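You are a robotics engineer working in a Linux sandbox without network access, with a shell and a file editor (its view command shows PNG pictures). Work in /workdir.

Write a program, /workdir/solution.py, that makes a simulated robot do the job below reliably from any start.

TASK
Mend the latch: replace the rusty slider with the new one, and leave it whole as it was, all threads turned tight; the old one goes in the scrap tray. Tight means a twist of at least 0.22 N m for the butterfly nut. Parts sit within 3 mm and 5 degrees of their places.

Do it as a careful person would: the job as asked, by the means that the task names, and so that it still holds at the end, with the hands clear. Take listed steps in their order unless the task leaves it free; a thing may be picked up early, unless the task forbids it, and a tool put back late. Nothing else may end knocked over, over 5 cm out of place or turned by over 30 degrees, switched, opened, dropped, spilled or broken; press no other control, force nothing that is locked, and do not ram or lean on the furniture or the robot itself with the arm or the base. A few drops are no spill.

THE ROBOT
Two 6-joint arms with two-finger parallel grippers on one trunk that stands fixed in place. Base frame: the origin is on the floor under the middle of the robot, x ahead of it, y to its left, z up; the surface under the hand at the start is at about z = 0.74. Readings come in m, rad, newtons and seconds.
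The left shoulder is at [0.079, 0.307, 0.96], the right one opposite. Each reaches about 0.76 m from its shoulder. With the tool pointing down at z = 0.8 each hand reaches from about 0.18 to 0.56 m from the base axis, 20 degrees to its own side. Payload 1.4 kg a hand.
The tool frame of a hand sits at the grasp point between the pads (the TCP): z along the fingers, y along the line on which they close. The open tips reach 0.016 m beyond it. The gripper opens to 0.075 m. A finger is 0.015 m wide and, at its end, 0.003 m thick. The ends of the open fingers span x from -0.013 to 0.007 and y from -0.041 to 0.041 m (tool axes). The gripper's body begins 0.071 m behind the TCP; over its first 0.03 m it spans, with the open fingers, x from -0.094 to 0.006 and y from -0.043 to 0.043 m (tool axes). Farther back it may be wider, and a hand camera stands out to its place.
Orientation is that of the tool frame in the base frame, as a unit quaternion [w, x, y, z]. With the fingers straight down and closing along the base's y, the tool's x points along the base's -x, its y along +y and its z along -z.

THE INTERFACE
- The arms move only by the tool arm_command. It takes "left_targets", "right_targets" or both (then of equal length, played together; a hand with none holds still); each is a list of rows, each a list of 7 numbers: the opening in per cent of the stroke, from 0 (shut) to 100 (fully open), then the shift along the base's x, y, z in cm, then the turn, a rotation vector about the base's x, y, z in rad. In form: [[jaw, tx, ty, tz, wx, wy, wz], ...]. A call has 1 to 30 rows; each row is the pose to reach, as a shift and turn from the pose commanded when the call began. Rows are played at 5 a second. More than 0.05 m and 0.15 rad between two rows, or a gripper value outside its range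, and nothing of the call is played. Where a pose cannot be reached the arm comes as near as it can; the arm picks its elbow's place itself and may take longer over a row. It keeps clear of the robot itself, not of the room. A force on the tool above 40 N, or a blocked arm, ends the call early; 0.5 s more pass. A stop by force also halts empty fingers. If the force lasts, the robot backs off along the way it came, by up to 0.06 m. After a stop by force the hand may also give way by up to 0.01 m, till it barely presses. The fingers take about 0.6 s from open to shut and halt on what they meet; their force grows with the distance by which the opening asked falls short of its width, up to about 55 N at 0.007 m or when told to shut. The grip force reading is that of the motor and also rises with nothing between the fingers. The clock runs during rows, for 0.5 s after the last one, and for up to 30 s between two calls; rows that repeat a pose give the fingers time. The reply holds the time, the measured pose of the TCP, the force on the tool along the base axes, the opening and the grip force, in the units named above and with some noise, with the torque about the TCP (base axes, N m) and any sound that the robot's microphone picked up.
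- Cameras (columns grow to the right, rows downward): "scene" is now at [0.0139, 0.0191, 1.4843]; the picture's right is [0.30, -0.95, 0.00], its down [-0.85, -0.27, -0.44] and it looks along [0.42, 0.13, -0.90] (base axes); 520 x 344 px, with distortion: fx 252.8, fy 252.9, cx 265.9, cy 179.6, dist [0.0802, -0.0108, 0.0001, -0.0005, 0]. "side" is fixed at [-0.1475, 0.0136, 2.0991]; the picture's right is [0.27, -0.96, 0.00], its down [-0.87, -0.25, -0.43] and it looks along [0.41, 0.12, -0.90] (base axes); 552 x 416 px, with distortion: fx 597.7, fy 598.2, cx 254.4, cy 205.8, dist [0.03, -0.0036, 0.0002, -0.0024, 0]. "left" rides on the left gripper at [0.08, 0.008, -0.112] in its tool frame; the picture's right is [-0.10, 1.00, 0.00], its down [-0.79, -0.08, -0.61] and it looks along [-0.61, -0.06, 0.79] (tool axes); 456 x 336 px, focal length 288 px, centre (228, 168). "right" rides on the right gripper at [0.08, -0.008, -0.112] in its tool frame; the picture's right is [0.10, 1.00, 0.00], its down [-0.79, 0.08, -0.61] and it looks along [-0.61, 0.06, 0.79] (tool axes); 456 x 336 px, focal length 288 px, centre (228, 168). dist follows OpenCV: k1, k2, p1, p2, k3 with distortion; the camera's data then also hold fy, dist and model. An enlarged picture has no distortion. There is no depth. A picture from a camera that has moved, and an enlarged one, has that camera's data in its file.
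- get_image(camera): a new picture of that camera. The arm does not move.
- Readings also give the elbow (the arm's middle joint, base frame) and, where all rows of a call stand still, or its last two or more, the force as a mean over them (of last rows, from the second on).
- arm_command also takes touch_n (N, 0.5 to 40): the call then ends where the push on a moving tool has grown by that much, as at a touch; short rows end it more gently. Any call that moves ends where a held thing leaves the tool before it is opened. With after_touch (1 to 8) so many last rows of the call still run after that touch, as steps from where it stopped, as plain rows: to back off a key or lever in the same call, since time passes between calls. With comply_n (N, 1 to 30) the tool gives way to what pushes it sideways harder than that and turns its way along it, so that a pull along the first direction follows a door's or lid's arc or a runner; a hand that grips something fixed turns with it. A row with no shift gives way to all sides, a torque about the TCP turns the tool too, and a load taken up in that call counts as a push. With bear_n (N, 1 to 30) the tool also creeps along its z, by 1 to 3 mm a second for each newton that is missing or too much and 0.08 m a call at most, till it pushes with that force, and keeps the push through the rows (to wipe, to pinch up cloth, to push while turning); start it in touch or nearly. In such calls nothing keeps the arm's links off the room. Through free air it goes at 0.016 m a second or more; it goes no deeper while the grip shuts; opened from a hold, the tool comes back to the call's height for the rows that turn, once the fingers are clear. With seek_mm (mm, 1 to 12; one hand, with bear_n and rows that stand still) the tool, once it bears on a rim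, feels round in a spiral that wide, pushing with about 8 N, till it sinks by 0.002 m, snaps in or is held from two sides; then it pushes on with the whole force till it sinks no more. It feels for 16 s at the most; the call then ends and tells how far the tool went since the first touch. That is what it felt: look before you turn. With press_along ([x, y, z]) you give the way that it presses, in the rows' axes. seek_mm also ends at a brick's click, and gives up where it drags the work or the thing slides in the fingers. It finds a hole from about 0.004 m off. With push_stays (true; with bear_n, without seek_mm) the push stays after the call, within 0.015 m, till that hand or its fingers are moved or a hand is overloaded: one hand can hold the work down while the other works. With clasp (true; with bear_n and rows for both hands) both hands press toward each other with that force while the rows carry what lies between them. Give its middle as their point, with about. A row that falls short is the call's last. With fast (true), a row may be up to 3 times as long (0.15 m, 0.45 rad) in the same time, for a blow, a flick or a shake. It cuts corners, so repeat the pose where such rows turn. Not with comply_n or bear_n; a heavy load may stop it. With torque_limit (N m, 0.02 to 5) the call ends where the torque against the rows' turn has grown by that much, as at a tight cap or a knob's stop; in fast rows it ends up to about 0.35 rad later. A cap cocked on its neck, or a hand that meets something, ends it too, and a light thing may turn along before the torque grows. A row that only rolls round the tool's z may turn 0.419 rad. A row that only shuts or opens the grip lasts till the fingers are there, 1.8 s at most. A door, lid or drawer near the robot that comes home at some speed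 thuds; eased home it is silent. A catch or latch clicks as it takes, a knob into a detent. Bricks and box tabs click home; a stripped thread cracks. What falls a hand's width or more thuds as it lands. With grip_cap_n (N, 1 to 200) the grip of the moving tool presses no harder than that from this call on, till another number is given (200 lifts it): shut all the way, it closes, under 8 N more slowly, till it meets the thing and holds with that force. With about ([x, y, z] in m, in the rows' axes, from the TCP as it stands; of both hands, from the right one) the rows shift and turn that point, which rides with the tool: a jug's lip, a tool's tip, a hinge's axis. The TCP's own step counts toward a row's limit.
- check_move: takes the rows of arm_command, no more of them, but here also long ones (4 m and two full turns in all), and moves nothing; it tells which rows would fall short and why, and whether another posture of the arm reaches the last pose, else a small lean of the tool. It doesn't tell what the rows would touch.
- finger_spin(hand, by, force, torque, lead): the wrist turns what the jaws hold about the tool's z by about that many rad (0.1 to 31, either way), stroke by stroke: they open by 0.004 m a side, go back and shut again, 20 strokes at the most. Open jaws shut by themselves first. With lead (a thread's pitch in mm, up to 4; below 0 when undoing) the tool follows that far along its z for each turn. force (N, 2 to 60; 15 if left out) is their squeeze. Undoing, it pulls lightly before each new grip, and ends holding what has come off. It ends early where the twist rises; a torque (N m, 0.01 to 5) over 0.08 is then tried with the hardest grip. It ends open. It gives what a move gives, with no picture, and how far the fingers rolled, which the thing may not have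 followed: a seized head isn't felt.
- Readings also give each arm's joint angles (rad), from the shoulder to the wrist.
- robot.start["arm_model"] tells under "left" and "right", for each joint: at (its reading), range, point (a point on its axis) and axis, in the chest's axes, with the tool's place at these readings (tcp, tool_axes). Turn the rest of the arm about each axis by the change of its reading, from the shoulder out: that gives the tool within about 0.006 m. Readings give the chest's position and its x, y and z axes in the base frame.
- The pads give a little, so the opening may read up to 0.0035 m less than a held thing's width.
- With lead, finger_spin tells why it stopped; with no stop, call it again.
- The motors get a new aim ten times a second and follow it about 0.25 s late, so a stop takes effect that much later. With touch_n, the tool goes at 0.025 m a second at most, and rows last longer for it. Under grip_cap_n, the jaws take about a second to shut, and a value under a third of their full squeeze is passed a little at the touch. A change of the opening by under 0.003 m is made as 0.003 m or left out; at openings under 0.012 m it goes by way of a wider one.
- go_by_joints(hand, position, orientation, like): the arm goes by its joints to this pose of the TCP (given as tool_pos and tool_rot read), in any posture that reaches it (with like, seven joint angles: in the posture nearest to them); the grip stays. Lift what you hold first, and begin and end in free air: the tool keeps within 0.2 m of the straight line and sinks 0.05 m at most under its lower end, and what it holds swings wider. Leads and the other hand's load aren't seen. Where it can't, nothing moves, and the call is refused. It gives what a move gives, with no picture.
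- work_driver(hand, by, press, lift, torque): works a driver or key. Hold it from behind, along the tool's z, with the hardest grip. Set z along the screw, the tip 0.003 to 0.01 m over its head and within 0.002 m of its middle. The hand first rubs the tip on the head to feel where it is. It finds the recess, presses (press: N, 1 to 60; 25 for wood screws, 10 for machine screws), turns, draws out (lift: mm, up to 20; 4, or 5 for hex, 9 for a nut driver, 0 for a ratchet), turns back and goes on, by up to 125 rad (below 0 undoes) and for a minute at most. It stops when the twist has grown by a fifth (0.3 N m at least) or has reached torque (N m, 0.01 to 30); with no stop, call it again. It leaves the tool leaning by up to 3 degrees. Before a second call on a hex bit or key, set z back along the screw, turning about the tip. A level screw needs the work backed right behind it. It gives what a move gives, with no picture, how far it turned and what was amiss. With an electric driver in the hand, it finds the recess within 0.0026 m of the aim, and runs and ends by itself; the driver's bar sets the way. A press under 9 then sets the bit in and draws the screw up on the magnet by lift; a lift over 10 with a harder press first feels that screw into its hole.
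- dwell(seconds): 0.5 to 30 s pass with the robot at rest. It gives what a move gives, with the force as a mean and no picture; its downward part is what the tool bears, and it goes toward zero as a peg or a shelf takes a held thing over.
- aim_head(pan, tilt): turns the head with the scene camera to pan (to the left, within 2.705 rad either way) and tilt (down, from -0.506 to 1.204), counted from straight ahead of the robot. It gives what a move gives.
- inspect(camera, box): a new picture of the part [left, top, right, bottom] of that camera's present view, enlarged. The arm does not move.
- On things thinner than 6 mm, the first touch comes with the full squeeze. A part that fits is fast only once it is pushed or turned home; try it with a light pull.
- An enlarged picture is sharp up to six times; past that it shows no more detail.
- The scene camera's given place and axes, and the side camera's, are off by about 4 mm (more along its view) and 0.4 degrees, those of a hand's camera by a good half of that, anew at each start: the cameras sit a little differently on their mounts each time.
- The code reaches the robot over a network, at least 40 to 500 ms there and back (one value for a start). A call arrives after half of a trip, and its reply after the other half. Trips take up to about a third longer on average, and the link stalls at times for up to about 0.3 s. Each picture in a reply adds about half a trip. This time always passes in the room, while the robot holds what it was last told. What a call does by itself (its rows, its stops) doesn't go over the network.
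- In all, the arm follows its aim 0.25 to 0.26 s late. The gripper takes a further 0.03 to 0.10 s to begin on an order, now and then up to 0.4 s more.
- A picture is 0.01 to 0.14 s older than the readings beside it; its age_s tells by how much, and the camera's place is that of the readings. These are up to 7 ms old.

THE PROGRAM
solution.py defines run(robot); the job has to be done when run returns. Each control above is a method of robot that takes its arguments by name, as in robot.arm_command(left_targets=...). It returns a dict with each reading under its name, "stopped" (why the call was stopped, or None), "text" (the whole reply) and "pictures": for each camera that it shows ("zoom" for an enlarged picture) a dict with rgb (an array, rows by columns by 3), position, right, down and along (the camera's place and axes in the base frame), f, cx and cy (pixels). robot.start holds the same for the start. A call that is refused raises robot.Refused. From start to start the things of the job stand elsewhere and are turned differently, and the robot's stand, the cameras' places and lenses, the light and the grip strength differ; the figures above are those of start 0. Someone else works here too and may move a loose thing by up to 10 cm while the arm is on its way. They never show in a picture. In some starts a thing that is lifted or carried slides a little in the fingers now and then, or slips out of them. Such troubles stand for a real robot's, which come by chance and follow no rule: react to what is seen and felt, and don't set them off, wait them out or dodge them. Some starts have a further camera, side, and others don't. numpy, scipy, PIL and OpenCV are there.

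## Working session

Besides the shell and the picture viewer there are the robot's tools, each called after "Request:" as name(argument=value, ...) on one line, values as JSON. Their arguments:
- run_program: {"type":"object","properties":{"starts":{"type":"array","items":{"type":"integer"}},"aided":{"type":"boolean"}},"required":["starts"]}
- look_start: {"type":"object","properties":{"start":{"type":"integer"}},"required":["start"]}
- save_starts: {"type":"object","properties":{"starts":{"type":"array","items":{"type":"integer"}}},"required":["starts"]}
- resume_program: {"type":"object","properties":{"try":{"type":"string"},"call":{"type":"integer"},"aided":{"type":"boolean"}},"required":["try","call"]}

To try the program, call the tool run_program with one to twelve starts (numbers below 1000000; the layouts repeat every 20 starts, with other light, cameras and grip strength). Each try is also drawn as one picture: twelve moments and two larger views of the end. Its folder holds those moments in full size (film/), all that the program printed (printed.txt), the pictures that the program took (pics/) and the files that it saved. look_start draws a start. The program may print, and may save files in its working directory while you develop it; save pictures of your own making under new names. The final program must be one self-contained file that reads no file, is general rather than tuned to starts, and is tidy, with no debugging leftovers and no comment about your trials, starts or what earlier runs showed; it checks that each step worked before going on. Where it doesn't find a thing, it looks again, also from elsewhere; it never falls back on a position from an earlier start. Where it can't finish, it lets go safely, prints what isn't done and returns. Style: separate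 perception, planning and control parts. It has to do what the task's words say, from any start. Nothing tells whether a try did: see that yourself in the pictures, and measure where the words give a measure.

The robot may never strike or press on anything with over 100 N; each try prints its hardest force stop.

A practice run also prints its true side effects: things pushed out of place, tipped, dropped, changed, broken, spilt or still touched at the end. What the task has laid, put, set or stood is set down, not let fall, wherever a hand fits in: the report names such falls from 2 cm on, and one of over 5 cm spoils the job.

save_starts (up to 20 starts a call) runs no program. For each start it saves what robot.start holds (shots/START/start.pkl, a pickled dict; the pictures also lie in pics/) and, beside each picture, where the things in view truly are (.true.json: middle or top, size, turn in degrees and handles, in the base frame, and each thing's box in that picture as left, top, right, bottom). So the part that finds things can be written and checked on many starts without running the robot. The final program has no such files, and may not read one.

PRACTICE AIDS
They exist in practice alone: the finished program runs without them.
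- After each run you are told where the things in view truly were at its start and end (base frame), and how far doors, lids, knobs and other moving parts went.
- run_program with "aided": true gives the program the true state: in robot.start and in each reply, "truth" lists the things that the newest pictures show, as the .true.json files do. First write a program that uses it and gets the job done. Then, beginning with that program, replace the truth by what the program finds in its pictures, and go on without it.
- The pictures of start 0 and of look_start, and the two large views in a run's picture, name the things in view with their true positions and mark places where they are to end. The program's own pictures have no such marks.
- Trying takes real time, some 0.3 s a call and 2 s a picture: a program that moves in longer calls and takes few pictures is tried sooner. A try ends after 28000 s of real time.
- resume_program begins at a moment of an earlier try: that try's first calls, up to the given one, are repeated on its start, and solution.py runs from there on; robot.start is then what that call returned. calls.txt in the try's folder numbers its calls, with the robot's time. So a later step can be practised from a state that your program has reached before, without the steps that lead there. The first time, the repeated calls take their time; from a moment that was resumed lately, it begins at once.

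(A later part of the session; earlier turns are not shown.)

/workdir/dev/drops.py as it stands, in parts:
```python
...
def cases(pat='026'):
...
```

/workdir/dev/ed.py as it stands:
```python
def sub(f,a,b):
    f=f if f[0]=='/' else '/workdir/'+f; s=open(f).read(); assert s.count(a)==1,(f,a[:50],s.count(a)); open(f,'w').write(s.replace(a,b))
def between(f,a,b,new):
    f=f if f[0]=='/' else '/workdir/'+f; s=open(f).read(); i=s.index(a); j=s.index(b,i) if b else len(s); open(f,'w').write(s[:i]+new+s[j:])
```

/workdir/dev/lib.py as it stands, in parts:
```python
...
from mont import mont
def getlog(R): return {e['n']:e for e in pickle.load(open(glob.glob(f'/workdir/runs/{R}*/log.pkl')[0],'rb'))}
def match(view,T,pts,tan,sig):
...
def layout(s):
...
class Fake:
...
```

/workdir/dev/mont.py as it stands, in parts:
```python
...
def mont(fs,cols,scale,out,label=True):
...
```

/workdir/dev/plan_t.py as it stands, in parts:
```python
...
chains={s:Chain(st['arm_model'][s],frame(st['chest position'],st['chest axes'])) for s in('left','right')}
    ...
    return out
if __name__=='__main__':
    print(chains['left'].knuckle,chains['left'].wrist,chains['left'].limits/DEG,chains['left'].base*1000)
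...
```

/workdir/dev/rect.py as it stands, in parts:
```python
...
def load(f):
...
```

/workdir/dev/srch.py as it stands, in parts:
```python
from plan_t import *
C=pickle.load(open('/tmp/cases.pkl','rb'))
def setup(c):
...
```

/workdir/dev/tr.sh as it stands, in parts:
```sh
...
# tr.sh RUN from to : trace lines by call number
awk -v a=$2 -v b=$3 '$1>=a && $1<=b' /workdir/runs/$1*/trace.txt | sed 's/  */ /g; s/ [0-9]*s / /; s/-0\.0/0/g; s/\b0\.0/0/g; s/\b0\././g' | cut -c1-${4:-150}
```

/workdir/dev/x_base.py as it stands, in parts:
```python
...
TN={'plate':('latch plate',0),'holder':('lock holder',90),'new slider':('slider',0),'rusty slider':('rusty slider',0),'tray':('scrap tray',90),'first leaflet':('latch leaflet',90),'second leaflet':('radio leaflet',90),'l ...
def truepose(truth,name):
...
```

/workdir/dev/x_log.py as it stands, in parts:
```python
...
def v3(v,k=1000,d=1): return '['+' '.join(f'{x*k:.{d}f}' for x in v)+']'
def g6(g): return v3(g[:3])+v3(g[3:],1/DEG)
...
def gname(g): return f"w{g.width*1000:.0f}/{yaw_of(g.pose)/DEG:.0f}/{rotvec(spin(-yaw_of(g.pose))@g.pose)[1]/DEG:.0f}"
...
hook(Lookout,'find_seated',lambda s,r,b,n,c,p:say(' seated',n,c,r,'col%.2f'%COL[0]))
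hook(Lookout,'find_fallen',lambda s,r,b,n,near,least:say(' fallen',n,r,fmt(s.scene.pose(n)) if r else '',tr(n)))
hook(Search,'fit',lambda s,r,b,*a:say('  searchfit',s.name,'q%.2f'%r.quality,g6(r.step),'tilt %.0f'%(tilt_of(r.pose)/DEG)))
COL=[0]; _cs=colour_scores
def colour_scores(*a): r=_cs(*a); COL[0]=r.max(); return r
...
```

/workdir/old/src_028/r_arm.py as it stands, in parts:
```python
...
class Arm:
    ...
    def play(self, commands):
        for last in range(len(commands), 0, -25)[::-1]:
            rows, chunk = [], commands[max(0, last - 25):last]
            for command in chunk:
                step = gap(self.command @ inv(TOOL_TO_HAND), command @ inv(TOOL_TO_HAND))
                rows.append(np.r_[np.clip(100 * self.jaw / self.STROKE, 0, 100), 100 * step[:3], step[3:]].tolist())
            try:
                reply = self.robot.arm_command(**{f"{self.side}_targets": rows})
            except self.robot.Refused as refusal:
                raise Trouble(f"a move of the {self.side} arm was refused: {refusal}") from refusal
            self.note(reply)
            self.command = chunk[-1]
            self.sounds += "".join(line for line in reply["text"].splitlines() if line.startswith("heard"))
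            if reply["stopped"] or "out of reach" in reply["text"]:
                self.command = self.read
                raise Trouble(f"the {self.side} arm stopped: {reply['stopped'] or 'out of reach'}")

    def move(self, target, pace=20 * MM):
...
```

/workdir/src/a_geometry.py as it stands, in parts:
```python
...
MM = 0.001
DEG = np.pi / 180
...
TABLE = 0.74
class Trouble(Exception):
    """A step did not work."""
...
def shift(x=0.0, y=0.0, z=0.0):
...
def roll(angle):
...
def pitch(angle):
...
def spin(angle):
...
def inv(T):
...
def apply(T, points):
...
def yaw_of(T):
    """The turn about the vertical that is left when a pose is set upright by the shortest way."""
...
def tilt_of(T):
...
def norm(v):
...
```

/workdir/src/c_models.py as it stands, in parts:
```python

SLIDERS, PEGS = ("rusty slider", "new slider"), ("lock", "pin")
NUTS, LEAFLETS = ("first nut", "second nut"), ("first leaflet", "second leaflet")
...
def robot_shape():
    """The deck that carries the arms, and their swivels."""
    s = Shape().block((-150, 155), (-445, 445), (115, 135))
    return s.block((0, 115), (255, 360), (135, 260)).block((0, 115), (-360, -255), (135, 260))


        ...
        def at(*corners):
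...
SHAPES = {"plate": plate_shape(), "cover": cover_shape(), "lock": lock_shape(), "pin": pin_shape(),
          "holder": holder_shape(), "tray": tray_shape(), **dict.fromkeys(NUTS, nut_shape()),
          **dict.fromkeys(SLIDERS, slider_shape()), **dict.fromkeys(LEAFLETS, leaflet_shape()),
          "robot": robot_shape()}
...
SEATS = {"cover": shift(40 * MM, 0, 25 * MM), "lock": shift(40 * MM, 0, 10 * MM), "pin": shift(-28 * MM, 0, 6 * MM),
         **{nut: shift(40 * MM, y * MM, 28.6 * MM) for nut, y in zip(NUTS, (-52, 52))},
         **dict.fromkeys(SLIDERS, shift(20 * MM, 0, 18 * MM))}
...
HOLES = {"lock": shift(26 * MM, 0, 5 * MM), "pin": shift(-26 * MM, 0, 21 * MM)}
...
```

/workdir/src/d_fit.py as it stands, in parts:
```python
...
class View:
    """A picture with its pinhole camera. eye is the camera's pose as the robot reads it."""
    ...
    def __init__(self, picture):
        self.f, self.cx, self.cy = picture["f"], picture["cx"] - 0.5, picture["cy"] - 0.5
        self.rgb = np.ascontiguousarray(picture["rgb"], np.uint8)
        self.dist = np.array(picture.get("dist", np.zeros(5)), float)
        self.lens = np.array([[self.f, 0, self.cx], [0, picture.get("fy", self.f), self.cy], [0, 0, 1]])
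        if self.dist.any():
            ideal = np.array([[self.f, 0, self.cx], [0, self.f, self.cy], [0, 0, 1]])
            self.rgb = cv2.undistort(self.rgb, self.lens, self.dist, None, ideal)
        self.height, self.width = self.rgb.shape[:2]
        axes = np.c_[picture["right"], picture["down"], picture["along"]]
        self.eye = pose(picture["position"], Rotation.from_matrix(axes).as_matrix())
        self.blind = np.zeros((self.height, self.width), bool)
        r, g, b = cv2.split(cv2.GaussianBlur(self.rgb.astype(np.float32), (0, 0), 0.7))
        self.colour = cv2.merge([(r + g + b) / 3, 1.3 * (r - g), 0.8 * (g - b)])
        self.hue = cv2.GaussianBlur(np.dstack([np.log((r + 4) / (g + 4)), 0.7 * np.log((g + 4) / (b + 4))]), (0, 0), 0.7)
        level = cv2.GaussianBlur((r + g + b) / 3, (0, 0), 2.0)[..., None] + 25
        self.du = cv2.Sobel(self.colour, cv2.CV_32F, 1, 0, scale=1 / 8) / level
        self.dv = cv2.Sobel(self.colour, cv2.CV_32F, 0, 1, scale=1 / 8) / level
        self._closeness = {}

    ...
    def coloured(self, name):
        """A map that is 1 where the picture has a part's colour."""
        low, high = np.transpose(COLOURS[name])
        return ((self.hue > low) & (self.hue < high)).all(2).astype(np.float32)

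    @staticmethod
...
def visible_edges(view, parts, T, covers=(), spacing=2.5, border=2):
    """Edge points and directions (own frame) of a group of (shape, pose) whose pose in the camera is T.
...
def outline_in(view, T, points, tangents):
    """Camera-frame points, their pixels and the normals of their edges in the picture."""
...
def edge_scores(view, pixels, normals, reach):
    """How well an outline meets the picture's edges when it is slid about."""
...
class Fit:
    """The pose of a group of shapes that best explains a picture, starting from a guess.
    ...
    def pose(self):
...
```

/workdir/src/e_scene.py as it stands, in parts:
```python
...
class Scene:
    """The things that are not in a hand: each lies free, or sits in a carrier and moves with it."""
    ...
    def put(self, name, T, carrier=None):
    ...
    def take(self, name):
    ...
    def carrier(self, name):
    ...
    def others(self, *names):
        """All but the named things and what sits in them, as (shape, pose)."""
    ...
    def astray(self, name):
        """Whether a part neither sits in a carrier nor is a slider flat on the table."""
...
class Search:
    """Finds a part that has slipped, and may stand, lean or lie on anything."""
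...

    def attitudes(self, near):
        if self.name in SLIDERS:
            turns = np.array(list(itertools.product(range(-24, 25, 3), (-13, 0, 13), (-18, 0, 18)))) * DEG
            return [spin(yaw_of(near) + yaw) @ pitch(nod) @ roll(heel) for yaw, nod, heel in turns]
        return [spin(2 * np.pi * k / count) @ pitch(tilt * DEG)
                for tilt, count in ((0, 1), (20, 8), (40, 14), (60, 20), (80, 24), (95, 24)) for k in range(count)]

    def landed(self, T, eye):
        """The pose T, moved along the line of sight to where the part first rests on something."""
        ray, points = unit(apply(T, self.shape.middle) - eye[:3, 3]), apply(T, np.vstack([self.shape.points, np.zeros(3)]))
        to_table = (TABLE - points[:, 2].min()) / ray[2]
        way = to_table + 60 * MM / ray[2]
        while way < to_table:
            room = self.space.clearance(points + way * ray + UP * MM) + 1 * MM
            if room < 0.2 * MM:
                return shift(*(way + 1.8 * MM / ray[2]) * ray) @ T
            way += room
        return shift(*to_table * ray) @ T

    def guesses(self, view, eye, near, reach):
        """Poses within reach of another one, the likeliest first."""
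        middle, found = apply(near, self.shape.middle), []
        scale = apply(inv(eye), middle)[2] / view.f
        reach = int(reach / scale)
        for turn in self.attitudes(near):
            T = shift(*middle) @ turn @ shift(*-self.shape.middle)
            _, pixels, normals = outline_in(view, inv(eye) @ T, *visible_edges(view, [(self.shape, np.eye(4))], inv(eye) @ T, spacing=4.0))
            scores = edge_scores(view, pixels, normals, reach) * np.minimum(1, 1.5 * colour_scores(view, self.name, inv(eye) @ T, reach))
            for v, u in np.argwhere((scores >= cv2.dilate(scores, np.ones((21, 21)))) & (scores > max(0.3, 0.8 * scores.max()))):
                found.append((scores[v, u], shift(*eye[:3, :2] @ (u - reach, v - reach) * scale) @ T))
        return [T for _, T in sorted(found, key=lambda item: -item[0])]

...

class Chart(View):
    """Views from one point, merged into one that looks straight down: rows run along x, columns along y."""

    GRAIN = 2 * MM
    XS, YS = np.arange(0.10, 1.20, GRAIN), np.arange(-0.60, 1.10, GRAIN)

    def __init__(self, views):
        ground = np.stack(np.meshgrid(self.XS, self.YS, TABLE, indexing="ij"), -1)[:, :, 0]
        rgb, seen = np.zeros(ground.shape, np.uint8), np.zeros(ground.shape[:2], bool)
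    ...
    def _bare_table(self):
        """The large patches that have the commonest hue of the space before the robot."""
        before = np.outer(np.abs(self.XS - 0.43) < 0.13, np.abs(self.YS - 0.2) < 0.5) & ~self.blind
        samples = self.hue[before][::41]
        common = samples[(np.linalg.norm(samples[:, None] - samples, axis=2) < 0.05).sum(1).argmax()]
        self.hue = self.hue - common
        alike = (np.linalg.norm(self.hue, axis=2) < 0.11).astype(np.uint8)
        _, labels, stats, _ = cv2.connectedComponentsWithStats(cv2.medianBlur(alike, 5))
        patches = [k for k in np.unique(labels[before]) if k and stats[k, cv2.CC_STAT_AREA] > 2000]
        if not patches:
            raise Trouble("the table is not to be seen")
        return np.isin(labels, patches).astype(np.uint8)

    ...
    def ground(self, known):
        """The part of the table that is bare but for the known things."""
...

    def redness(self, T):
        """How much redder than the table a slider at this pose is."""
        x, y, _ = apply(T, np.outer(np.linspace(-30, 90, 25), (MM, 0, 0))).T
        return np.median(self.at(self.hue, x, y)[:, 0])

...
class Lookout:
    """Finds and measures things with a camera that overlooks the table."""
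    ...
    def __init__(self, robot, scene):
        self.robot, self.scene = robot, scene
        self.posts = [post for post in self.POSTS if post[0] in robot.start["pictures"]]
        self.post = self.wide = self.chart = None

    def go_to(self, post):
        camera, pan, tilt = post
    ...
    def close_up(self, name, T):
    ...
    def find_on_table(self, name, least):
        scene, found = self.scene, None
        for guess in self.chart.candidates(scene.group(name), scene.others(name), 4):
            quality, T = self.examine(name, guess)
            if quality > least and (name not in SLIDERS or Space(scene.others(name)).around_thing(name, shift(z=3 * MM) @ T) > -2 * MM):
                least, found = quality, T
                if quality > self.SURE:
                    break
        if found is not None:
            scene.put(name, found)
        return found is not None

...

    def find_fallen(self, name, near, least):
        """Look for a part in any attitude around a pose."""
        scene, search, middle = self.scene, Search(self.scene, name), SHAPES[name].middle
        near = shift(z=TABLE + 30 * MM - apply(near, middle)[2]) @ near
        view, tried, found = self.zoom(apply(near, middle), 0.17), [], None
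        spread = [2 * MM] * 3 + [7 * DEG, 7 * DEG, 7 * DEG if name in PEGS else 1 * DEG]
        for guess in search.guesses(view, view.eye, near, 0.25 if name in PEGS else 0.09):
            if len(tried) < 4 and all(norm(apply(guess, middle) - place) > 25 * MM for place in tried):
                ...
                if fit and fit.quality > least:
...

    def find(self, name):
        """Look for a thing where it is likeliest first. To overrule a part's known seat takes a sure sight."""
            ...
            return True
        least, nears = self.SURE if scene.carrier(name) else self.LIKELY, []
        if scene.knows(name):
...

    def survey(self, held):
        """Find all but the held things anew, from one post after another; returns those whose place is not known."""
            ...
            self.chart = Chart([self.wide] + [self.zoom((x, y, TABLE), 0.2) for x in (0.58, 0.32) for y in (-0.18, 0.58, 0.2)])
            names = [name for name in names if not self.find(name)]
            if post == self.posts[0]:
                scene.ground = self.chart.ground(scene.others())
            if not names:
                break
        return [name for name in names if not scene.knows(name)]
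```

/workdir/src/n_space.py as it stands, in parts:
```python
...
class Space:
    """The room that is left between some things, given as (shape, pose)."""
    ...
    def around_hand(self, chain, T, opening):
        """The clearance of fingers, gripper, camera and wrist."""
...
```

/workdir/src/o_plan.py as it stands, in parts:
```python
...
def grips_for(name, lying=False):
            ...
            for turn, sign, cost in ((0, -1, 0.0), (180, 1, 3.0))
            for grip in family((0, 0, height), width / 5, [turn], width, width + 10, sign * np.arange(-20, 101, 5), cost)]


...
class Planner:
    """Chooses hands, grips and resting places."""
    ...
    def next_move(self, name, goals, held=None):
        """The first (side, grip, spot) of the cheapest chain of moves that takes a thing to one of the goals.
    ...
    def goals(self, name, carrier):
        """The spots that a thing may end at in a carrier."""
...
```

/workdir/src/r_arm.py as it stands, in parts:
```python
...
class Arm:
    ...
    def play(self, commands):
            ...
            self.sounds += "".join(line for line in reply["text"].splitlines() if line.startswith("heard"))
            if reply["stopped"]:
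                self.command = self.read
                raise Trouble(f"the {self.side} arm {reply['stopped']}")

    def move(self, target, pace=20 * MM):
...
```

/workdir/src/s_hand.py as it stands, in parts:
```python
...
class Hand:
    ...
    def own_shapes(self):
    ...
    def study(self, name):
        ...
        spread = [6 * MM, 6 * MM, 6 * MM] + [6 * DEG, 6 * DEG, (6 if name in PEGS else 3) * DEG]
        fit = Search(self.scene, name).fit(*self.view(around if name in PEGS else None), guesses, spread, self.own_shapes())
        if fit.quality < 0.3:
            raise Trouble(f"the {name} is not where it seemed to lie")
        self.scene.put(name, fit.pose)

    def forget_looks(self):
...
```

```bash
cd /workdir/dev; python3 - <<'E'
from ed import *
sub('src/r_arm.py','''            if reply["stopped"]:
                self.command = self.read
                raise Trouble(f"the {self.side} arm {reply['stopped']}")
''','''            if reply["stopped"] or "out of reach" in reply["text"]:
                self.command = self.read
                raise Trouble(f"the {self.side} arm {reply['stopped'] or 'fell short'}")
''')
sub('src/c_models.py','(-445, 445), (115, 135))','(-445, 445), (0, 135))')
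# change detection
sub('src/d_fit.py','''        self.blind = np.zeros((self.height, self.width), bool)
''','''        self.blind = np.zeros((self.height, self.width), bool)
        self.changed = ~self.blind  # where a part may have come to lie
''')
sub('src/d_fit.py','''        return ((self.hue > low) & (self.hue < high)).all(2).astype(np.float32)
''','''        return (self.changed & (cv2.inRange(self.hue, low, high) > 0)).astype(np.float32)
''')
sub('src/e_scene.py','''        common = samples[(np.linalg.norm(samples[:, None] - samples, axis=2) < 0.05).sum(1).argmax()]
        self.hue = self.hue - common
        alike = (np.linalg.norm(self.hue, axis=2) < 0.11).astype(np.uint8)
''','''        self.table_hue = samples[(np.linalg.norm(samples[:, None] - samples, axis=2) < 0.05).sum(1).argmax()]
        alike = (np.linalg.norm(self.hue - self.table_hue, axis=2) < 0.11).astype(np.uint8)
''')
sub('src/e_scene.py','np.median(self.at(self.hue, x, y)[:, 0])','np.median(self.at(self.hue, x, y)[:, 0]) - self.table_hue[0]')
E
cat > cases2.py <<'E'
from drops import *
"all fallen-part cases, with the pictures of the first survey"
out=[]
def first(L): 
    k=next(i for i,e in enumerate(L) if e['kw'].get('camera')=='scene'); return L[k:k+7]
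for c in cases():
    c['first']=first(pickle.load(open(f"/workdir/runs/{c['run']}/log.pkl",'rb'))); out.append(c)
for d in sorted(glob.glob('/workdir/runs/028_*')):
    L=pickle.load(open(d+'/log.pkl','rb'))
    for l in open(d+'/trace.txt'):
        if 'SLIP' in l or 'TROUBLE' in l and 'left the tool' in l:
            n=int(l.split()[0]); name=l.split('SLIP ')[1].split(' up')[0] if 'SLIP' in l else 'new slider'
            k=next(i for i,e in enumerate(L) if e['n']>n and e['kw'].get('camera')=='scene'); m=next(i for i in range(k+1,len(L)+1) if i==len(L) or L[i]['kw'].get('camera')!='scene' or 'box' not in L[i]['kw'])
            tr={t['name']:t for p in L[:m] for t in p['truth']}; sc=Scene(); P=layout(int(d.split('start')[1]))
            for x in ('plate','tray','holder',*LEAFLETS): sc.put(x,truepose(tr,x) if TN[x][0] in tr else P[x])
            for x in (*PEGS,*SLIDERS):
                T=truepose(tr,x); near=lambda U:norm((T-U)[:2,3])<.02
                if x==name: sc.take(x)
                elif near(sc.pose('plate')@SEATS[x]): sc.put(x,SEATS[x],'plate')
                elif x in PEGS: sc.put(x,HOLES[x],'holder')
                else: sc.put(x,T)
            T=truepose(tr,name); out.append(dict(run=d[-12:],name=name,T=shift(.02,.02,.05)@T,places=sc.places,pics=L[k:m],first=first(L),truth=tr,t=tr[TN[name][0]],call=n))
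for c in out:
    for e in c['pics']+c['first']: e.pop('fits',0)
pickle.dump(out,open('/tmp/cases.pkl','wb')); print([(k,c['name'][:3]) for k,c in enumerate(out)])
E
python3 cases2.py; cat > t.py <<'E'
from lib import *
C=pickle.load(open('/tmp/cases.pkl','rb')); ims=[]
for k in (2,3,7,30,33,34,36,37,38,40,41,46):
    c=C[k]; a,b=(Chart([View(e['pic']) for e in P[:7]]) for P in (c['first'],c['pics']))
    f=lambda v:np.log(cv2.GaussianBlur(v.rgb.astype('f4'),(0,0),1.0)+20)
    d=np.abs(f(a)-f(b)).max(2); print(k,c['name'],np.percentile(d[a.table>0],[50,90,95,99])*100)
    ims.append(np.vstack([b.rgb[40:280,150:620,::-1],cv2.applyColorMap((d*800).clip(0,255).astype('u1'),cv2.COLORMAP_JET)[40:280,150:620]]))
mont(ims,4,1,'/workdir/v/a.png')
E
python3 t.py
```

```text
[(0, 'rus'), (1, 'pin'), (2, 'loc'), (3, 'new'), (4, 'rus'), (5, 'pin'), (6, 'loc'), (7, 'new'), (8, 'rus'), (9, 'pin'), (10, 'loc'), (11, 'new'), (12, 'rus'), (13, 'pin'), (14, 'loc'), (15, 'new'), (16, 'rus'), (17, 'pin'), (18, 'loc'), (19, 'rus'), (20, 'pin'), (21, 'loc'), (22, 'new'), (23, 'rus'), (24, 'pin'), (25, 'loc'), (26, 'new'), (27, 'pin'), (28, 'loc'), (29, 'new'), (30, 'pin'), (31, 'new'), (32, 'loc'), (33, 'loc'), (34, 'pin'), (35, 'new'), (36, 'loc'), (37, 'rus'), (38, 'new'), (39, 'loc'), (40, 'rus'), (41, 'new'), (42, 'new'), (43, 'new'), (44, 'new'), (45, 'new'), (46, 'loc')]
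2 lock [ 1.6  4.7  6.8 81.5]
3 new slider [ 1.8  4.9  7.8 84.9]
7 new slider [ 1.5  3.9  5.7 69.1]
30 pin [ 1.7  3.8  4.7 59.8]
33 lock [ 1.   2.9  4.  50. ]
34 pin [0.5 1.7 2.3 4.8]
36 lock [ 1.7  4.8  5.4 53.3]
37 rusty slider [ 1.3  4.   5.9 89.6]
38 new slider [ 4.   7.3 12.9 87.6]
40 rusty slider [ 0.8  1.8  2.3 33.5]
41 new slider [ 1.1 12.  12.7 55.9]
46 lock [ 0.9  3.3  4.6 40.6]
```

View /workdir/v/a.png

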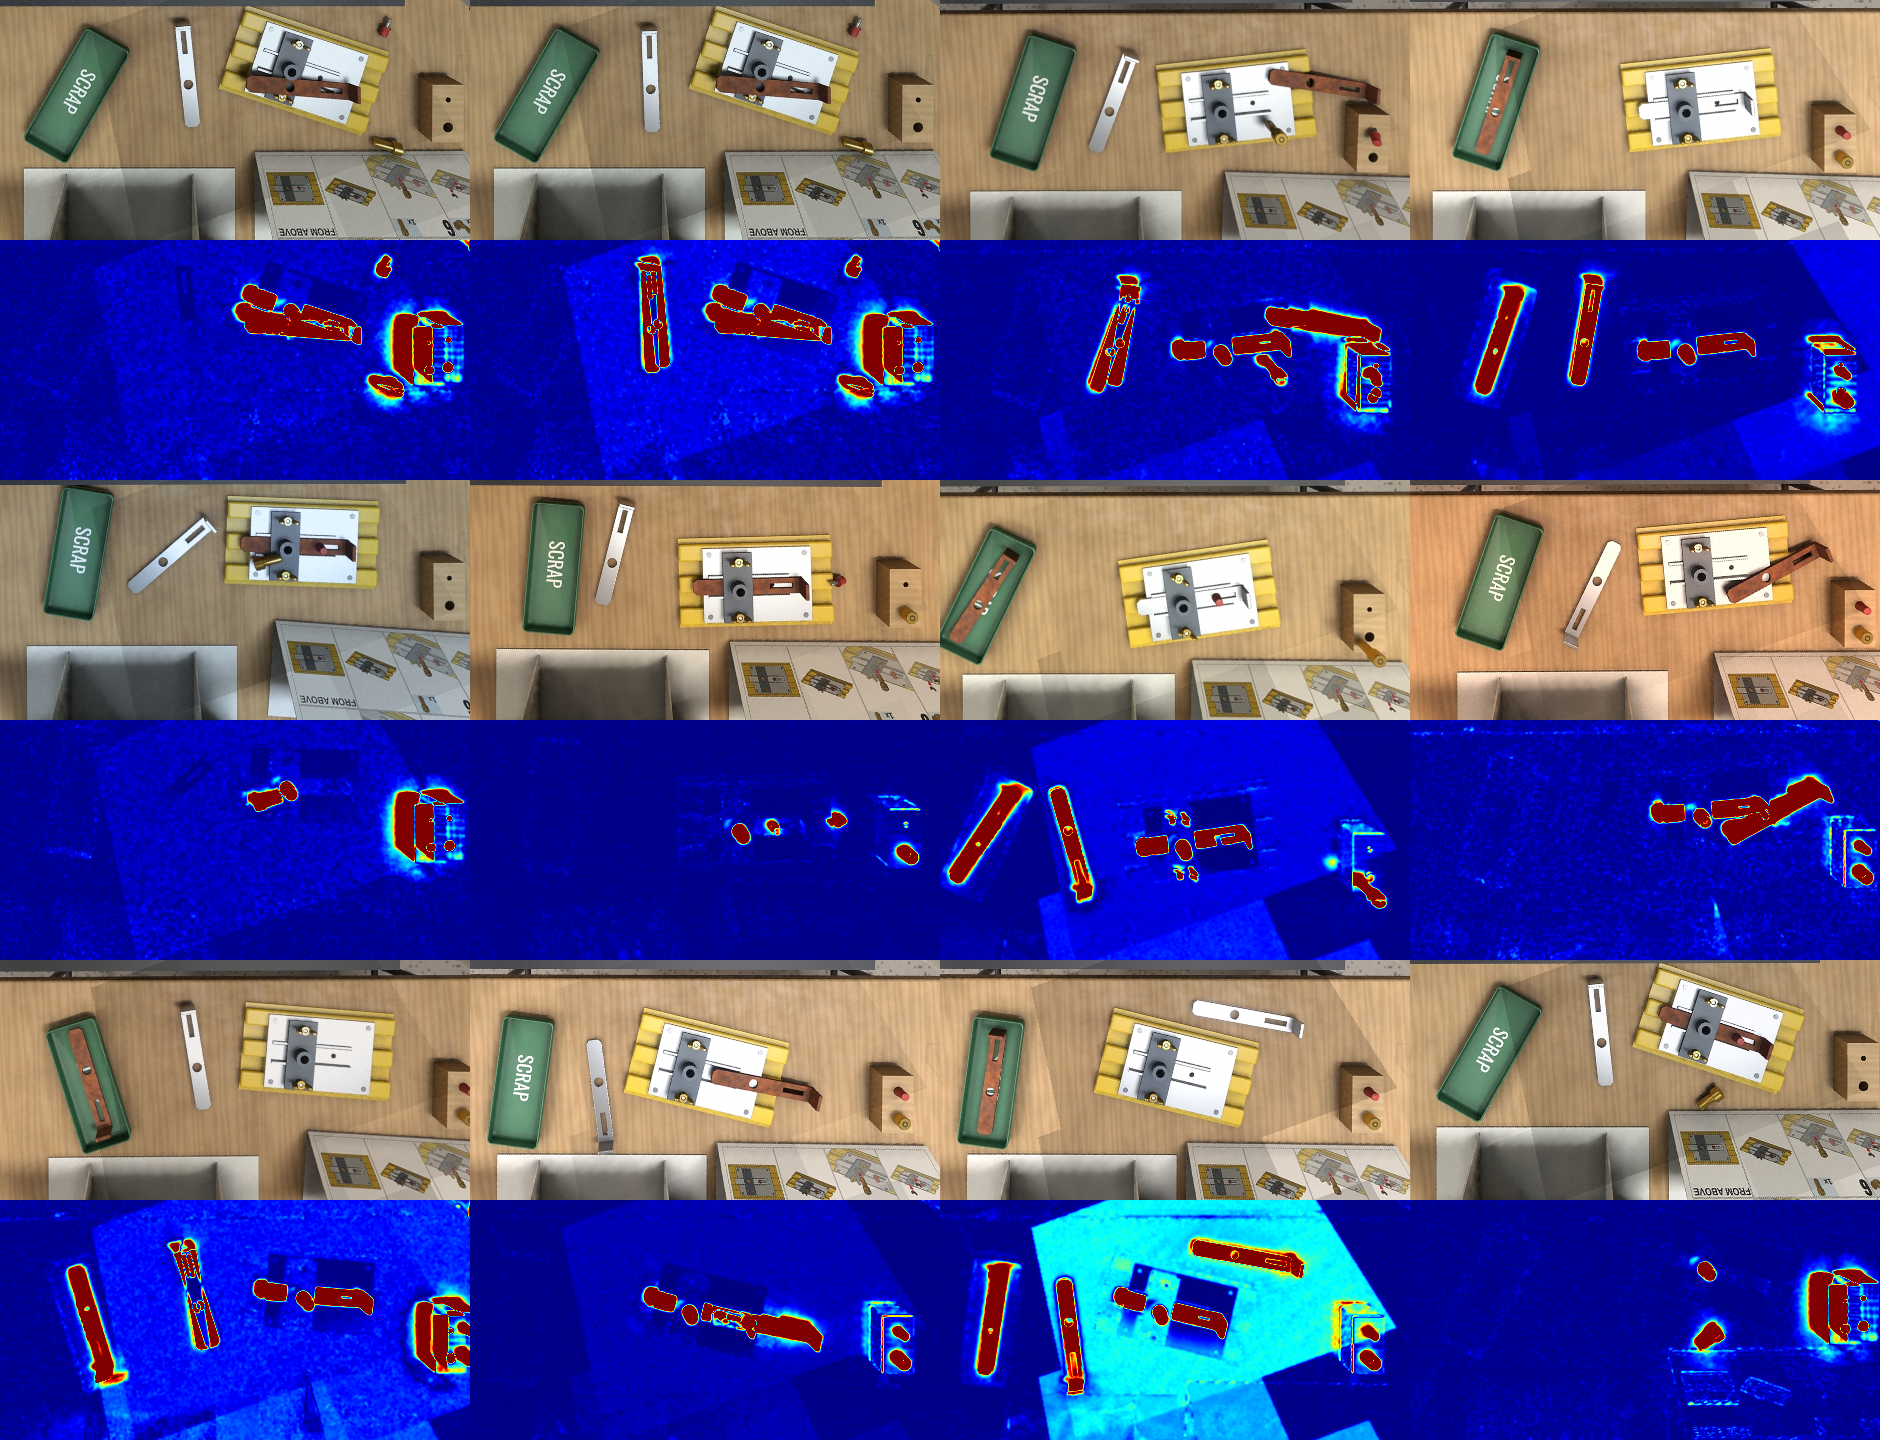

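```bash
cd /workdir/dev; python3 - <<'E'
from ed import *
between('src/e_scene.py','    def attitudes(self, near):','    def landed','''    def attitudes(self, rough=None):
        """The turns to try: all likely ones, or those that may have passed for a rough pose."""
        if self.name in PEGS:
            return [spin(yaw) @ pitch(tilt) for tilt in np.array([0, 20, 40, 60, 80, 95, 115, 135, 180]) * DEG
                    for yaw in np.linspace(0, 2 * np.pi, int(23.5 * np.sin(tilt)) + 1, endpoint=False)]
        if rough is None:
            return [spin(yaw * DEG) for yaw in range(0, 360, 4)]
        turns = np.array(list(itertools.product((0, 180), range(-6, 7, 3), (-13, 0, 13), (-18, 0, 18)))) * DEG
        return [spin(yaw_of(rough) + way + yaw) @ pitch(nod) @ roll(heel) for way, yaw, nod, heel in turns]

''')
between('src/e_scene.py','    def guesses(self','class Chart','''    def guesses(self, view, eye, attitudes, middle, reach):
        """Poses with the part's middle within reach of a point, the likeliest first."""
        scale, found = apply(inv(eye), middle)[2] / view.f, []
        reach = int(reach / scale)
        for turn in attitudes:
            T = shift(*middle) @ turn @ shift(*-self.shape.middle)
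            _, pixels, normals = outline_in(view, inv(eye) @ T, *visible_edges(view, [(self.shape, np.eye(4))], inv(eye) @ T, spacing=4.0))
            scores = edge_scores(view, pixels, normals, reach) * np.minimum(1, 1.5 * colour_scores(view, self.name, inv(eye) @ T, reach))
            for v, u in np.argwhere((scores >= cv2.dilate(scores, np.ones((21, 21)))) & (scores > max(0.25, 0.6 * scores.max()))):
                found.append((scores[v, u], shift(*eye[:3, :2] @ (u - reach, v - reach) * scale) @ T))
        return [T for _, T in sorted(found, key=lambda item: -item[0])]

    def fit(self, view, eye, guesses, spread, covers=()):
        """The (quality, pose) of the best of the fits from several guesses."""
        fits = [Fit(view, eye, [(self.shape, np.eye(4))], T, spread, apply(T, self.shape.middle), covers) for T in guesses]
        return max(((min(fit.quality, 1.6 * fit.weakest), fit.pose) for fit in fits), key=lambda item: item[0], default=(0.0, None))


''')
sub('src/e_scene.py','''    def redness(self, T):''','''    def compare(self, earlier):
        """Mark what looks different from an earlier chart, by more than a change of exposure."""
        now, then = (np.log(cv2.GaussianBlur(chart.rgb.astype(np.float32), (0, 0), 1) + 20) for chart in (self, earlier))
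        self.changed = cv2.dilate(np.abs(now - then).max(2), np.ones((5, 5))) * self.table > 0.2

    def redness(self, T):''')
between('src/e_scene.py','    def find_fallen','        if found is not None:\n            scene.put(name, found)\n            if name ==','''    def find_fallen(self, name, least):
        """Look for a part in any attitude, anywhere."""
        scene, search, tried, found = self.scene, Search(self.scene, name), [], None
        spread = [2 * MM] * 3 + [7 * DEG, 7 * DEG, 7 * DEG if name in PEGS else 1 * DEG]
        for guess in search.guesses(self.chart, self.chart.eye, search.attitudes(), (0.42, 0.2, TABLE + 20 * MM), 0.6):
            middle = apply(guess, search.shape.middle)
            if len(tried) < 5 and all(norm(middle - place) > 25 * MM for place in tried):
                tried.append(middle)
                guess = search.landed(guess, self.chart.eye)
                view = self.close_up(name, guess)
                guesses = search.guesses(view, view.eye, search.attitudes(guess), apply(guess, search.shape.middle), 18 * MM)
                quality, T = search.fit(view, view.eye, [search.landed(T, view.eye) for T in guesses[:8]], spread)
                if quality > least:
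                    least, found = quality, search.landed(T, view.eye)
''')
between('src/e_scene.py','        least, nears =','    def survey','''        least = self.SURE if scene.carrier(name) or self.chart.changed.all() else self.LIKELY
        return (name in SLIDERS and self.find_on_table(name, self.SURE if scene.carrier(name) else self.LIKELY)) or self.find_fallen(name, least)

''')
sub('src/e_scene.py','''            names = [name for name in names if not self.find(name)]
''','''            if post in self.tidy:
                self.chart.compare(self.tidy[post])
            names = [name for name in names if not self.find(name)]
''')
sub('src/e_scene.py','''            if not names:
                break
''','''            if not names:
                if not any(scene.astray(name) for name in scene.places):
                    self.tidy[post] = self.chart
                break
''')
sub('src/e_scene.py','''        self.post = self.wide = self.chart = None
''','''        self.post = self.wide = self.chart = None
        self.tidy = {}  # for a post, the last chart in which nothing lay astray
''')
sub('src/s_hand.py','''        fit = Search(self.scene, name).fit(*self.view(around if name in PEGS else None), guesses, spread, self.own_shapes())
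        if fit.quality < 0.3:
            raise Trouble(f"the {name} is not where it seemed to lie")
        self.scene.put(name, fit.pose)
''','''        quality, T = Search(self.scene, name).fit(*self.view(around if name in PEGS else None), guesses, spread, self.own_shapes())
        if quality < 0.33 or apply(T, SHAPES[name].points)[:, 2].min() < TABLE - 12 * MM:
            raise Trouble(f"the {name} is not where it seemed to lie")
        self.scene.put(name, T)
''')
sub('src/o_plan.py','np.arange(-20, 101, 5)','np.arange(-20, 146, 5)')
sub('dev/x_log.py',"lambda s,r,b,n,near,least:","lambda s,r,b,n,least:")
sub('dev/x_log.py',"'q%.2f'%r.quality,g6(r.step),'tilt %.0f'%(tilt_of(r.pose)/DEG))","'q%.2f'%r[0],r[0] and v3(apply(r[1],s.shape.middle)),r[0] and 'tilt %.0f'%(tilt_of(r[1])/DEG))")
E
cat > srch.py <<'E'
from plan_t import *
cv2.setNumThreads(1)
C=pickle.load(open('/tmp/cases.pkl','rb'))
def setup(c):
    sc=Scene(); sc.places=dict(c['places']); fk=Fake.__new__(Fake); fk.L=c['pics']; fk.start={'pictures':{'scene':0}}
    lk=Lookout(fk,sc); lk.go_to(lk.posts[0]); a,lk.chart=(Chart([View(e['pic']) for e in P[:7]]) for P in (c['first'],c['pics'])); lk.chart.compare(a); return lk
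Q=[]
_m=Search.fit
def m(s,*a): f=_m(s,*a); Q.append('%.0f'%(100*f[0])); return f
Search.fit=m
if __name__=='__main__':
  plan='p' in sys.argv
  for k in [int(a) for a in sys.argv[1:] if a!='p']:
    c=C[k]; lk=setup(c); n=c['name']; t=time.time(); sc=lk.scene; sc.last[n]=c['T']; Q.clear()
    if not lk.find(n): print(k,n,'NOT FOUND',*Q); continue
    T=sc.pose(n); sc.ground=lk.chart.ground(sc.others()); t1=time.time()-t
    pl=Planner(sc,chains); car={'rusty slider':'tray','new slider':'plate'}.get(n,'holder'); out=[]; at=sc.carrier(n) or ''
    try:
        while plan and sc.carrier(n)!=car:
            s,g,sp=pl.next_move(n,pl.goals(n,car)); out.append(s[0]+gname(g)+' c%.0f'%(1000*Space(sc.others(n)).around_hand(chains[s],sc.pose(n)@g.pose,g.opening))); sc.put(n,sp.place,sp.carrier)
    except Trouble as e: out.append('!!')
    mid=apply(T,SHAPES[n].middle); print(k,n[:3],at,*Q,np.rint((mid-c['t']['centre'])*1000).astype(int),'%.0f/%d'%(tilt_of(T)/DEG,c['t']['tilt']),*out,'%.0f+%.0fs'%(t1,time.time()-t-t1),flush=True)
E
export OMP_NUM_THREADS=1 OPENBLAS_NUM_THREADS=1; python3 srch.py $(seq 0 2 46) > /tmp/a.txt 2>&1 & python3 srch.py $(seq 1 2 46) > /tmp/b.txt 2>&1; wait; sort -n /tmp/a.txt /tmp/b.txt | sed 's/  */ /g'
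```

```text
0 rus 51 39 22 28 26 [-5 -6 14] 16/14 16+0s
1 pin 53 29 [ 2 -2 0] 85/95 7+0s
2 loc 14 34 15 30 58 [-1 -3 2] 78/83 11+0s
3 new [ 1 -1 0] 0/0 5+0s
4 rus 57 17 47 29 20 [-5 9 -1] 7/8 17+0s
5 pin 52 23 21 [-9 6 9] 33/32 6+0s
6 loc 65 44 31 22 26 [-5 11 2] 0/0 11+0s
7 new [-4 11 0] 0/0 3+0s
8 rus 62 37 10 24 16 [0 0 1] 3/5 22+0s
9 pin 64 25 26 25 [-1 4 0] 53/53 8+0s
10 loc 65 40 65 35 25 [-1 5 2] 1/0 11+0s
11 new [0 2 0] 0/0 4+0s
12 rus 49 46 26 24 15 [-19 -6 7] 1/5 19+0s
13 pin 68 33 30 71 [-15 8 1] 2/0 9+0s
14 loc 54 18 37 30 35 [-14 8 0] 94/94 11+0s
15 new [-14 11 0] 0/0 5+0s
16 rus 57 40 22 33 19 [-4 3 14] 10/3 19+0s
17 pin holder [1 1 0] 0/0 2+0s
18 loc 67 47 16 47 31 [0 0 2] 1/0 11+0s
19 rus 52 17 20 [-10 -5 19] 26/23 14+0s
20 pin 67 [ 1 2 -1] 1/0 4+0s
21 loc 66 34 37 37 40 [1 1 2] 0/0 9+0s
22 new [0 1 0] 0/0 3+0s
23 rus 69 19 20 27 15 [-1 0 -1] 13/14 21+0s
24 pin 54 24 25 29 17 [ 0 -1 0] 77/73 9+0s
25 loc 66 62 36 42 39 [-2 0 0] 84/84 11+0s
26 new 67 28 31 37 22 [-1 -1 1] 10/7 19+0s
27 pin 68 36 [7 9 1] 0/0 7+0s
28 loc holder [ 2 -2 1] 0/0 1+0s
29 new [-6 -1 0] 0/0 5+0s
30 pin holder [-1 1 0] 0/0 1+0s
31 new [0 4 0] 0/0 5+0s
32 loc 67 41 36 37 55 [1 6 0] 58/58 11+0s
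33 loc 54 54 15 13 52 [-2 0 -1] 96/102 10+0s
34 pin 61 [ 5 10 0] 118/119 4+0s
35 new [ 2 -3 0] 0/0 3+0s
36 loc 70 69 39 49 69 [1 0 2] 0/0 9+0s
37 rus 59 15 19 41 16 [ -2 -12 0] 5/7 21+0s
38 new [ 8 -4 0] 0/0 4+0s
39 loc 64 64 28 29 17 [ 4 -10 1] 82/83 12+0s
40 rus 65 30 23 41 37 [ 6 1 -1] 8/5 19+0s
41 new [6 1 0] 0/0 4+0s
42 new [-1 2 0] 0/0 3+0s
43 new [-1 2 0] 0/0 4+0s
44 new [ 4 -5 0] 0/0 4+0s
45 new [ 4 -4 0] 0/0 6+0s
46 loc 57 29 42 15 16 [-4 7 1] 81/83 12+0s
```

```bash
cd /workdir; wc -l src/*.py; cat src/t_job.py
```

```text
   93 src/a_geometry.py
  102 src/b_shapes.py
  123 src/c_models.py
  244 src/d_fit.py
  326 src/e_scene.py
   50 src/f_handcam.py
   85 src/m_chain.py
   79 src/n_space.py
  189 src/o_plan.py
  116 src/r_arm.py
  391 src/s_hand.py
  188 src/t_job.py
 1986 total


# ======================================================================================
# Control 3: the job
# ======================================================================================

class Job:
    """With lock and pin out, a slider runs free under the cover, so the cover stays on."""

    TRIES = 6

    def __init__(self, robot):
        self.scene = Scene()
        self.lookout = Lookout(robot, self.scene)
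        self.hands = {side: Hand(robot, side, self.scene) for side in ("left", "right")}
        self.planner = Planner(self.scene, {side: hand.arm.chain for side, hand in self.hands.items()})
        self.right = set()  # what has been felt or seen to be right
        self.holder_shift = np.zeros(3)  # how far the holder has been moved aside

    def open_steps(self):
        """What is still to do, in its order, as (words, method, arguments)."""
        def step(wanted, words, method, *arguments):
            return [(words, method, arguments)] if wanted else []

        def misplaced(peg):
            return carrier(peg) != "holder" and (swapping or not carrier(peg))
        right, carrier = self.right, self.scene.carrier
        swapping = "new slider" not in right
        return (step(swapping and "room" not in right, "making room for the sliders", self.make_room)
                + step(misplaced("lock"), "standing the lock in the holder", self.put_into, "holder", "lock")
                + step(misplaced("pin"), "standing the pin in the holder", self.put_into, "holder", "pin")
                + step(carrier("rusty slider") != "tray", "scrapping the rusty slider", self.put_into, "tray", "rusty slider")
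                + step(swapping, "fitting the new slider", self.fit_slider)
                + step("pin" not in right, "fitting the pin", self.fit_peg, "pin")
                + step(NUTS[0] not in right, "tightening the first nut", self.tighten, NUTS[0])
                + step(NUTS[1] not in right, "tightening the second nut", self.tighten, NUTS[1])
                + step("lock" not in right, "fitting the lock", self.fit_peg, "lock")
                + step(norm(self.holder_shift) > 32 * MM, "putting the holder back", self.restore_holder)
                + step("all" not in right, "the last look", self.check))

    def run(self):
        failures, sure = Counter(), False
        while self.open_steps() and max(failures.values(), default=0) < self.TRIES:
            words = self.open_steps()[0][0]
            try:
                if not sure:
                    self.survey()
                words, method, arguments = self.open_steps()[0]
                method(*arguments)
                sure = True
            except Trouble as trouble:
                print(f"Trouble in {words}: {trouble}.")
                self.planner.shun_last_choice()
                failures[words] += 1
                sure = False
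        if self.open_steps():
            self.give_up()
        else:
            print("The latch is mended.")

    def give_up(self):
        for action in (self.free_hands, self.empty_hands, self.free_hands) * 2:
            try:
                action()
            except Trouble as trouble:
                print(f"Trouble in letting go: {trouble}.")
        print(f"Not done: {', '.join(words for words, _, _ in self.open_steps())}.")

    def hand(self, side):
        """The hand that is to work next; the other one gets out of its way."""
        for other in self.hands.keys() - {side}:
            self.hands[other].park()
        return self.hands[side]

    def free_hands(self):
        for hand in self.hands.values():
            if not hand.parked:
                hand.break_off()
                hand.park()
                hand.forget_looks()

    def empty_hands(self, keep=None):
        """Put down on the table whatever else the hands hold."""
        for hand in self.hands.values():
            if hand.load not in (None, keep):
                self.move(hand.load, *self.planner.next_move(hand.load, [], hand.way))

    def survey(self):
        self.free_hands()
        missing = set(self.lookout.survey([hand.load for hand in self.hands.values()])) - set(LEAFLETS)
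        self.right -= {"room"} | {part for part in ("new slider", *PEGS) if not self.scene.at_home(part)}
        if missing:
            raise Trouble(f"the {' and the '.join(sorted(missing))} cannot be found")

    def move(self, name, side, grip, spot):
        """Take a thing from where it is to a spot."""
        hand, source = self.hand(side), self.scene.carrier(name)
        self.right.discard(name)
        if not hand.load:
            hand.reach_round(name, grip)
            if name in SLIDERS and source == "plate":
                hand.shove(name, 8 * MM - SLIDE)
            hand.take(name)
            if name == "holder":
                return hand.drag(spot)
            if name in PEGS and source:
                hand.draw_peg(source)
            elif source == "plate":
                hand.draw_slider(self.scene.pose("plate") @ SEATS[name])
            else:
                hand.rise()
        end = self.planner.poses(name, spot)[0]
        if name in PEGS and spot.carrier:
            hand.insert_peg(spot, end)
            if spot.carrier == "plate":
                hand.push_home(end)
            else:
                hand.leave(spot)
            hand.look_at_part(name)
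        elif spot.carrier == "plate":
            hand.enter_slider(end)
        else:
            hand.set_down(spot, end)

    def bring(self, name, goals):
        """Take a thing to one of the goals, by way of the table where one grip does not serve."""
        self.empty_hands(keep=name)
        for _ in range(6):
            held = next((hand.way for hand in self.hands.values() if hand.load), None)
            side, grip, spot = self.planner.next_move(name, goals, held)
            self.move(name, side, grip, spot)
            if any(spot is goal for goal in goals):
                return
        raise Trouble(f"the {name} gets no nearer to its place")

    def put_into(self, carrier, name):
        self.bring(name, self.planner.goals(name, carrier))

    def move_holder(self, goals):
        before = self.scene.pose("holder")
        self.bring("holder", goals)
        self.holder_shift += gap(before, self.scene.pose("holder"))[:3]

    def make_room(self):
        goals = self.planner.holder_goals()
        if goals:
            self.move_holder(goals)
        self.right.add("room")

    def restore_holder(self):
        self.move_holder([Spot(None, shift(*-self.holder_shift) @ self.scene.pose("holder"))])

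    def work_on(self, name):
        self.empty_hands()
        side, grip = self.planner.choose_grip(name)
        return self.hand(side), grip

    def fit_slider(self):
        name = "new slider"
        if self.scene.carrier(name) != "plate":
            self.put_into("plate", name)
        hand, grip = self.work_on(name)
        hand.reach_round(name, grip)
        hand.shove(name, -2 * MM)
        hand.take(name)
        hand.seat_slider(self.scene.pose("plate") @ SEATS[name])
        self.right.add(name)

    def fit_peg(self, name):
        self.put_into("plate", name)
        self.right.add(name)

    def tighten(self, nut):
        for _ in range(12):
            hand, grip = self.work_on(nut)
            if hand.turn_nut(nut, grip):
                return self.right.add(nut)
        raise Trouble(f"the {nut} does not get tight")

    def check(self):
        self.survey()
        if len(self.open_steps()) > 1:
            raise Trouble("a part is not in its place")
        self.right.add("all")


def run(robot):
    Job(robot).run()
```

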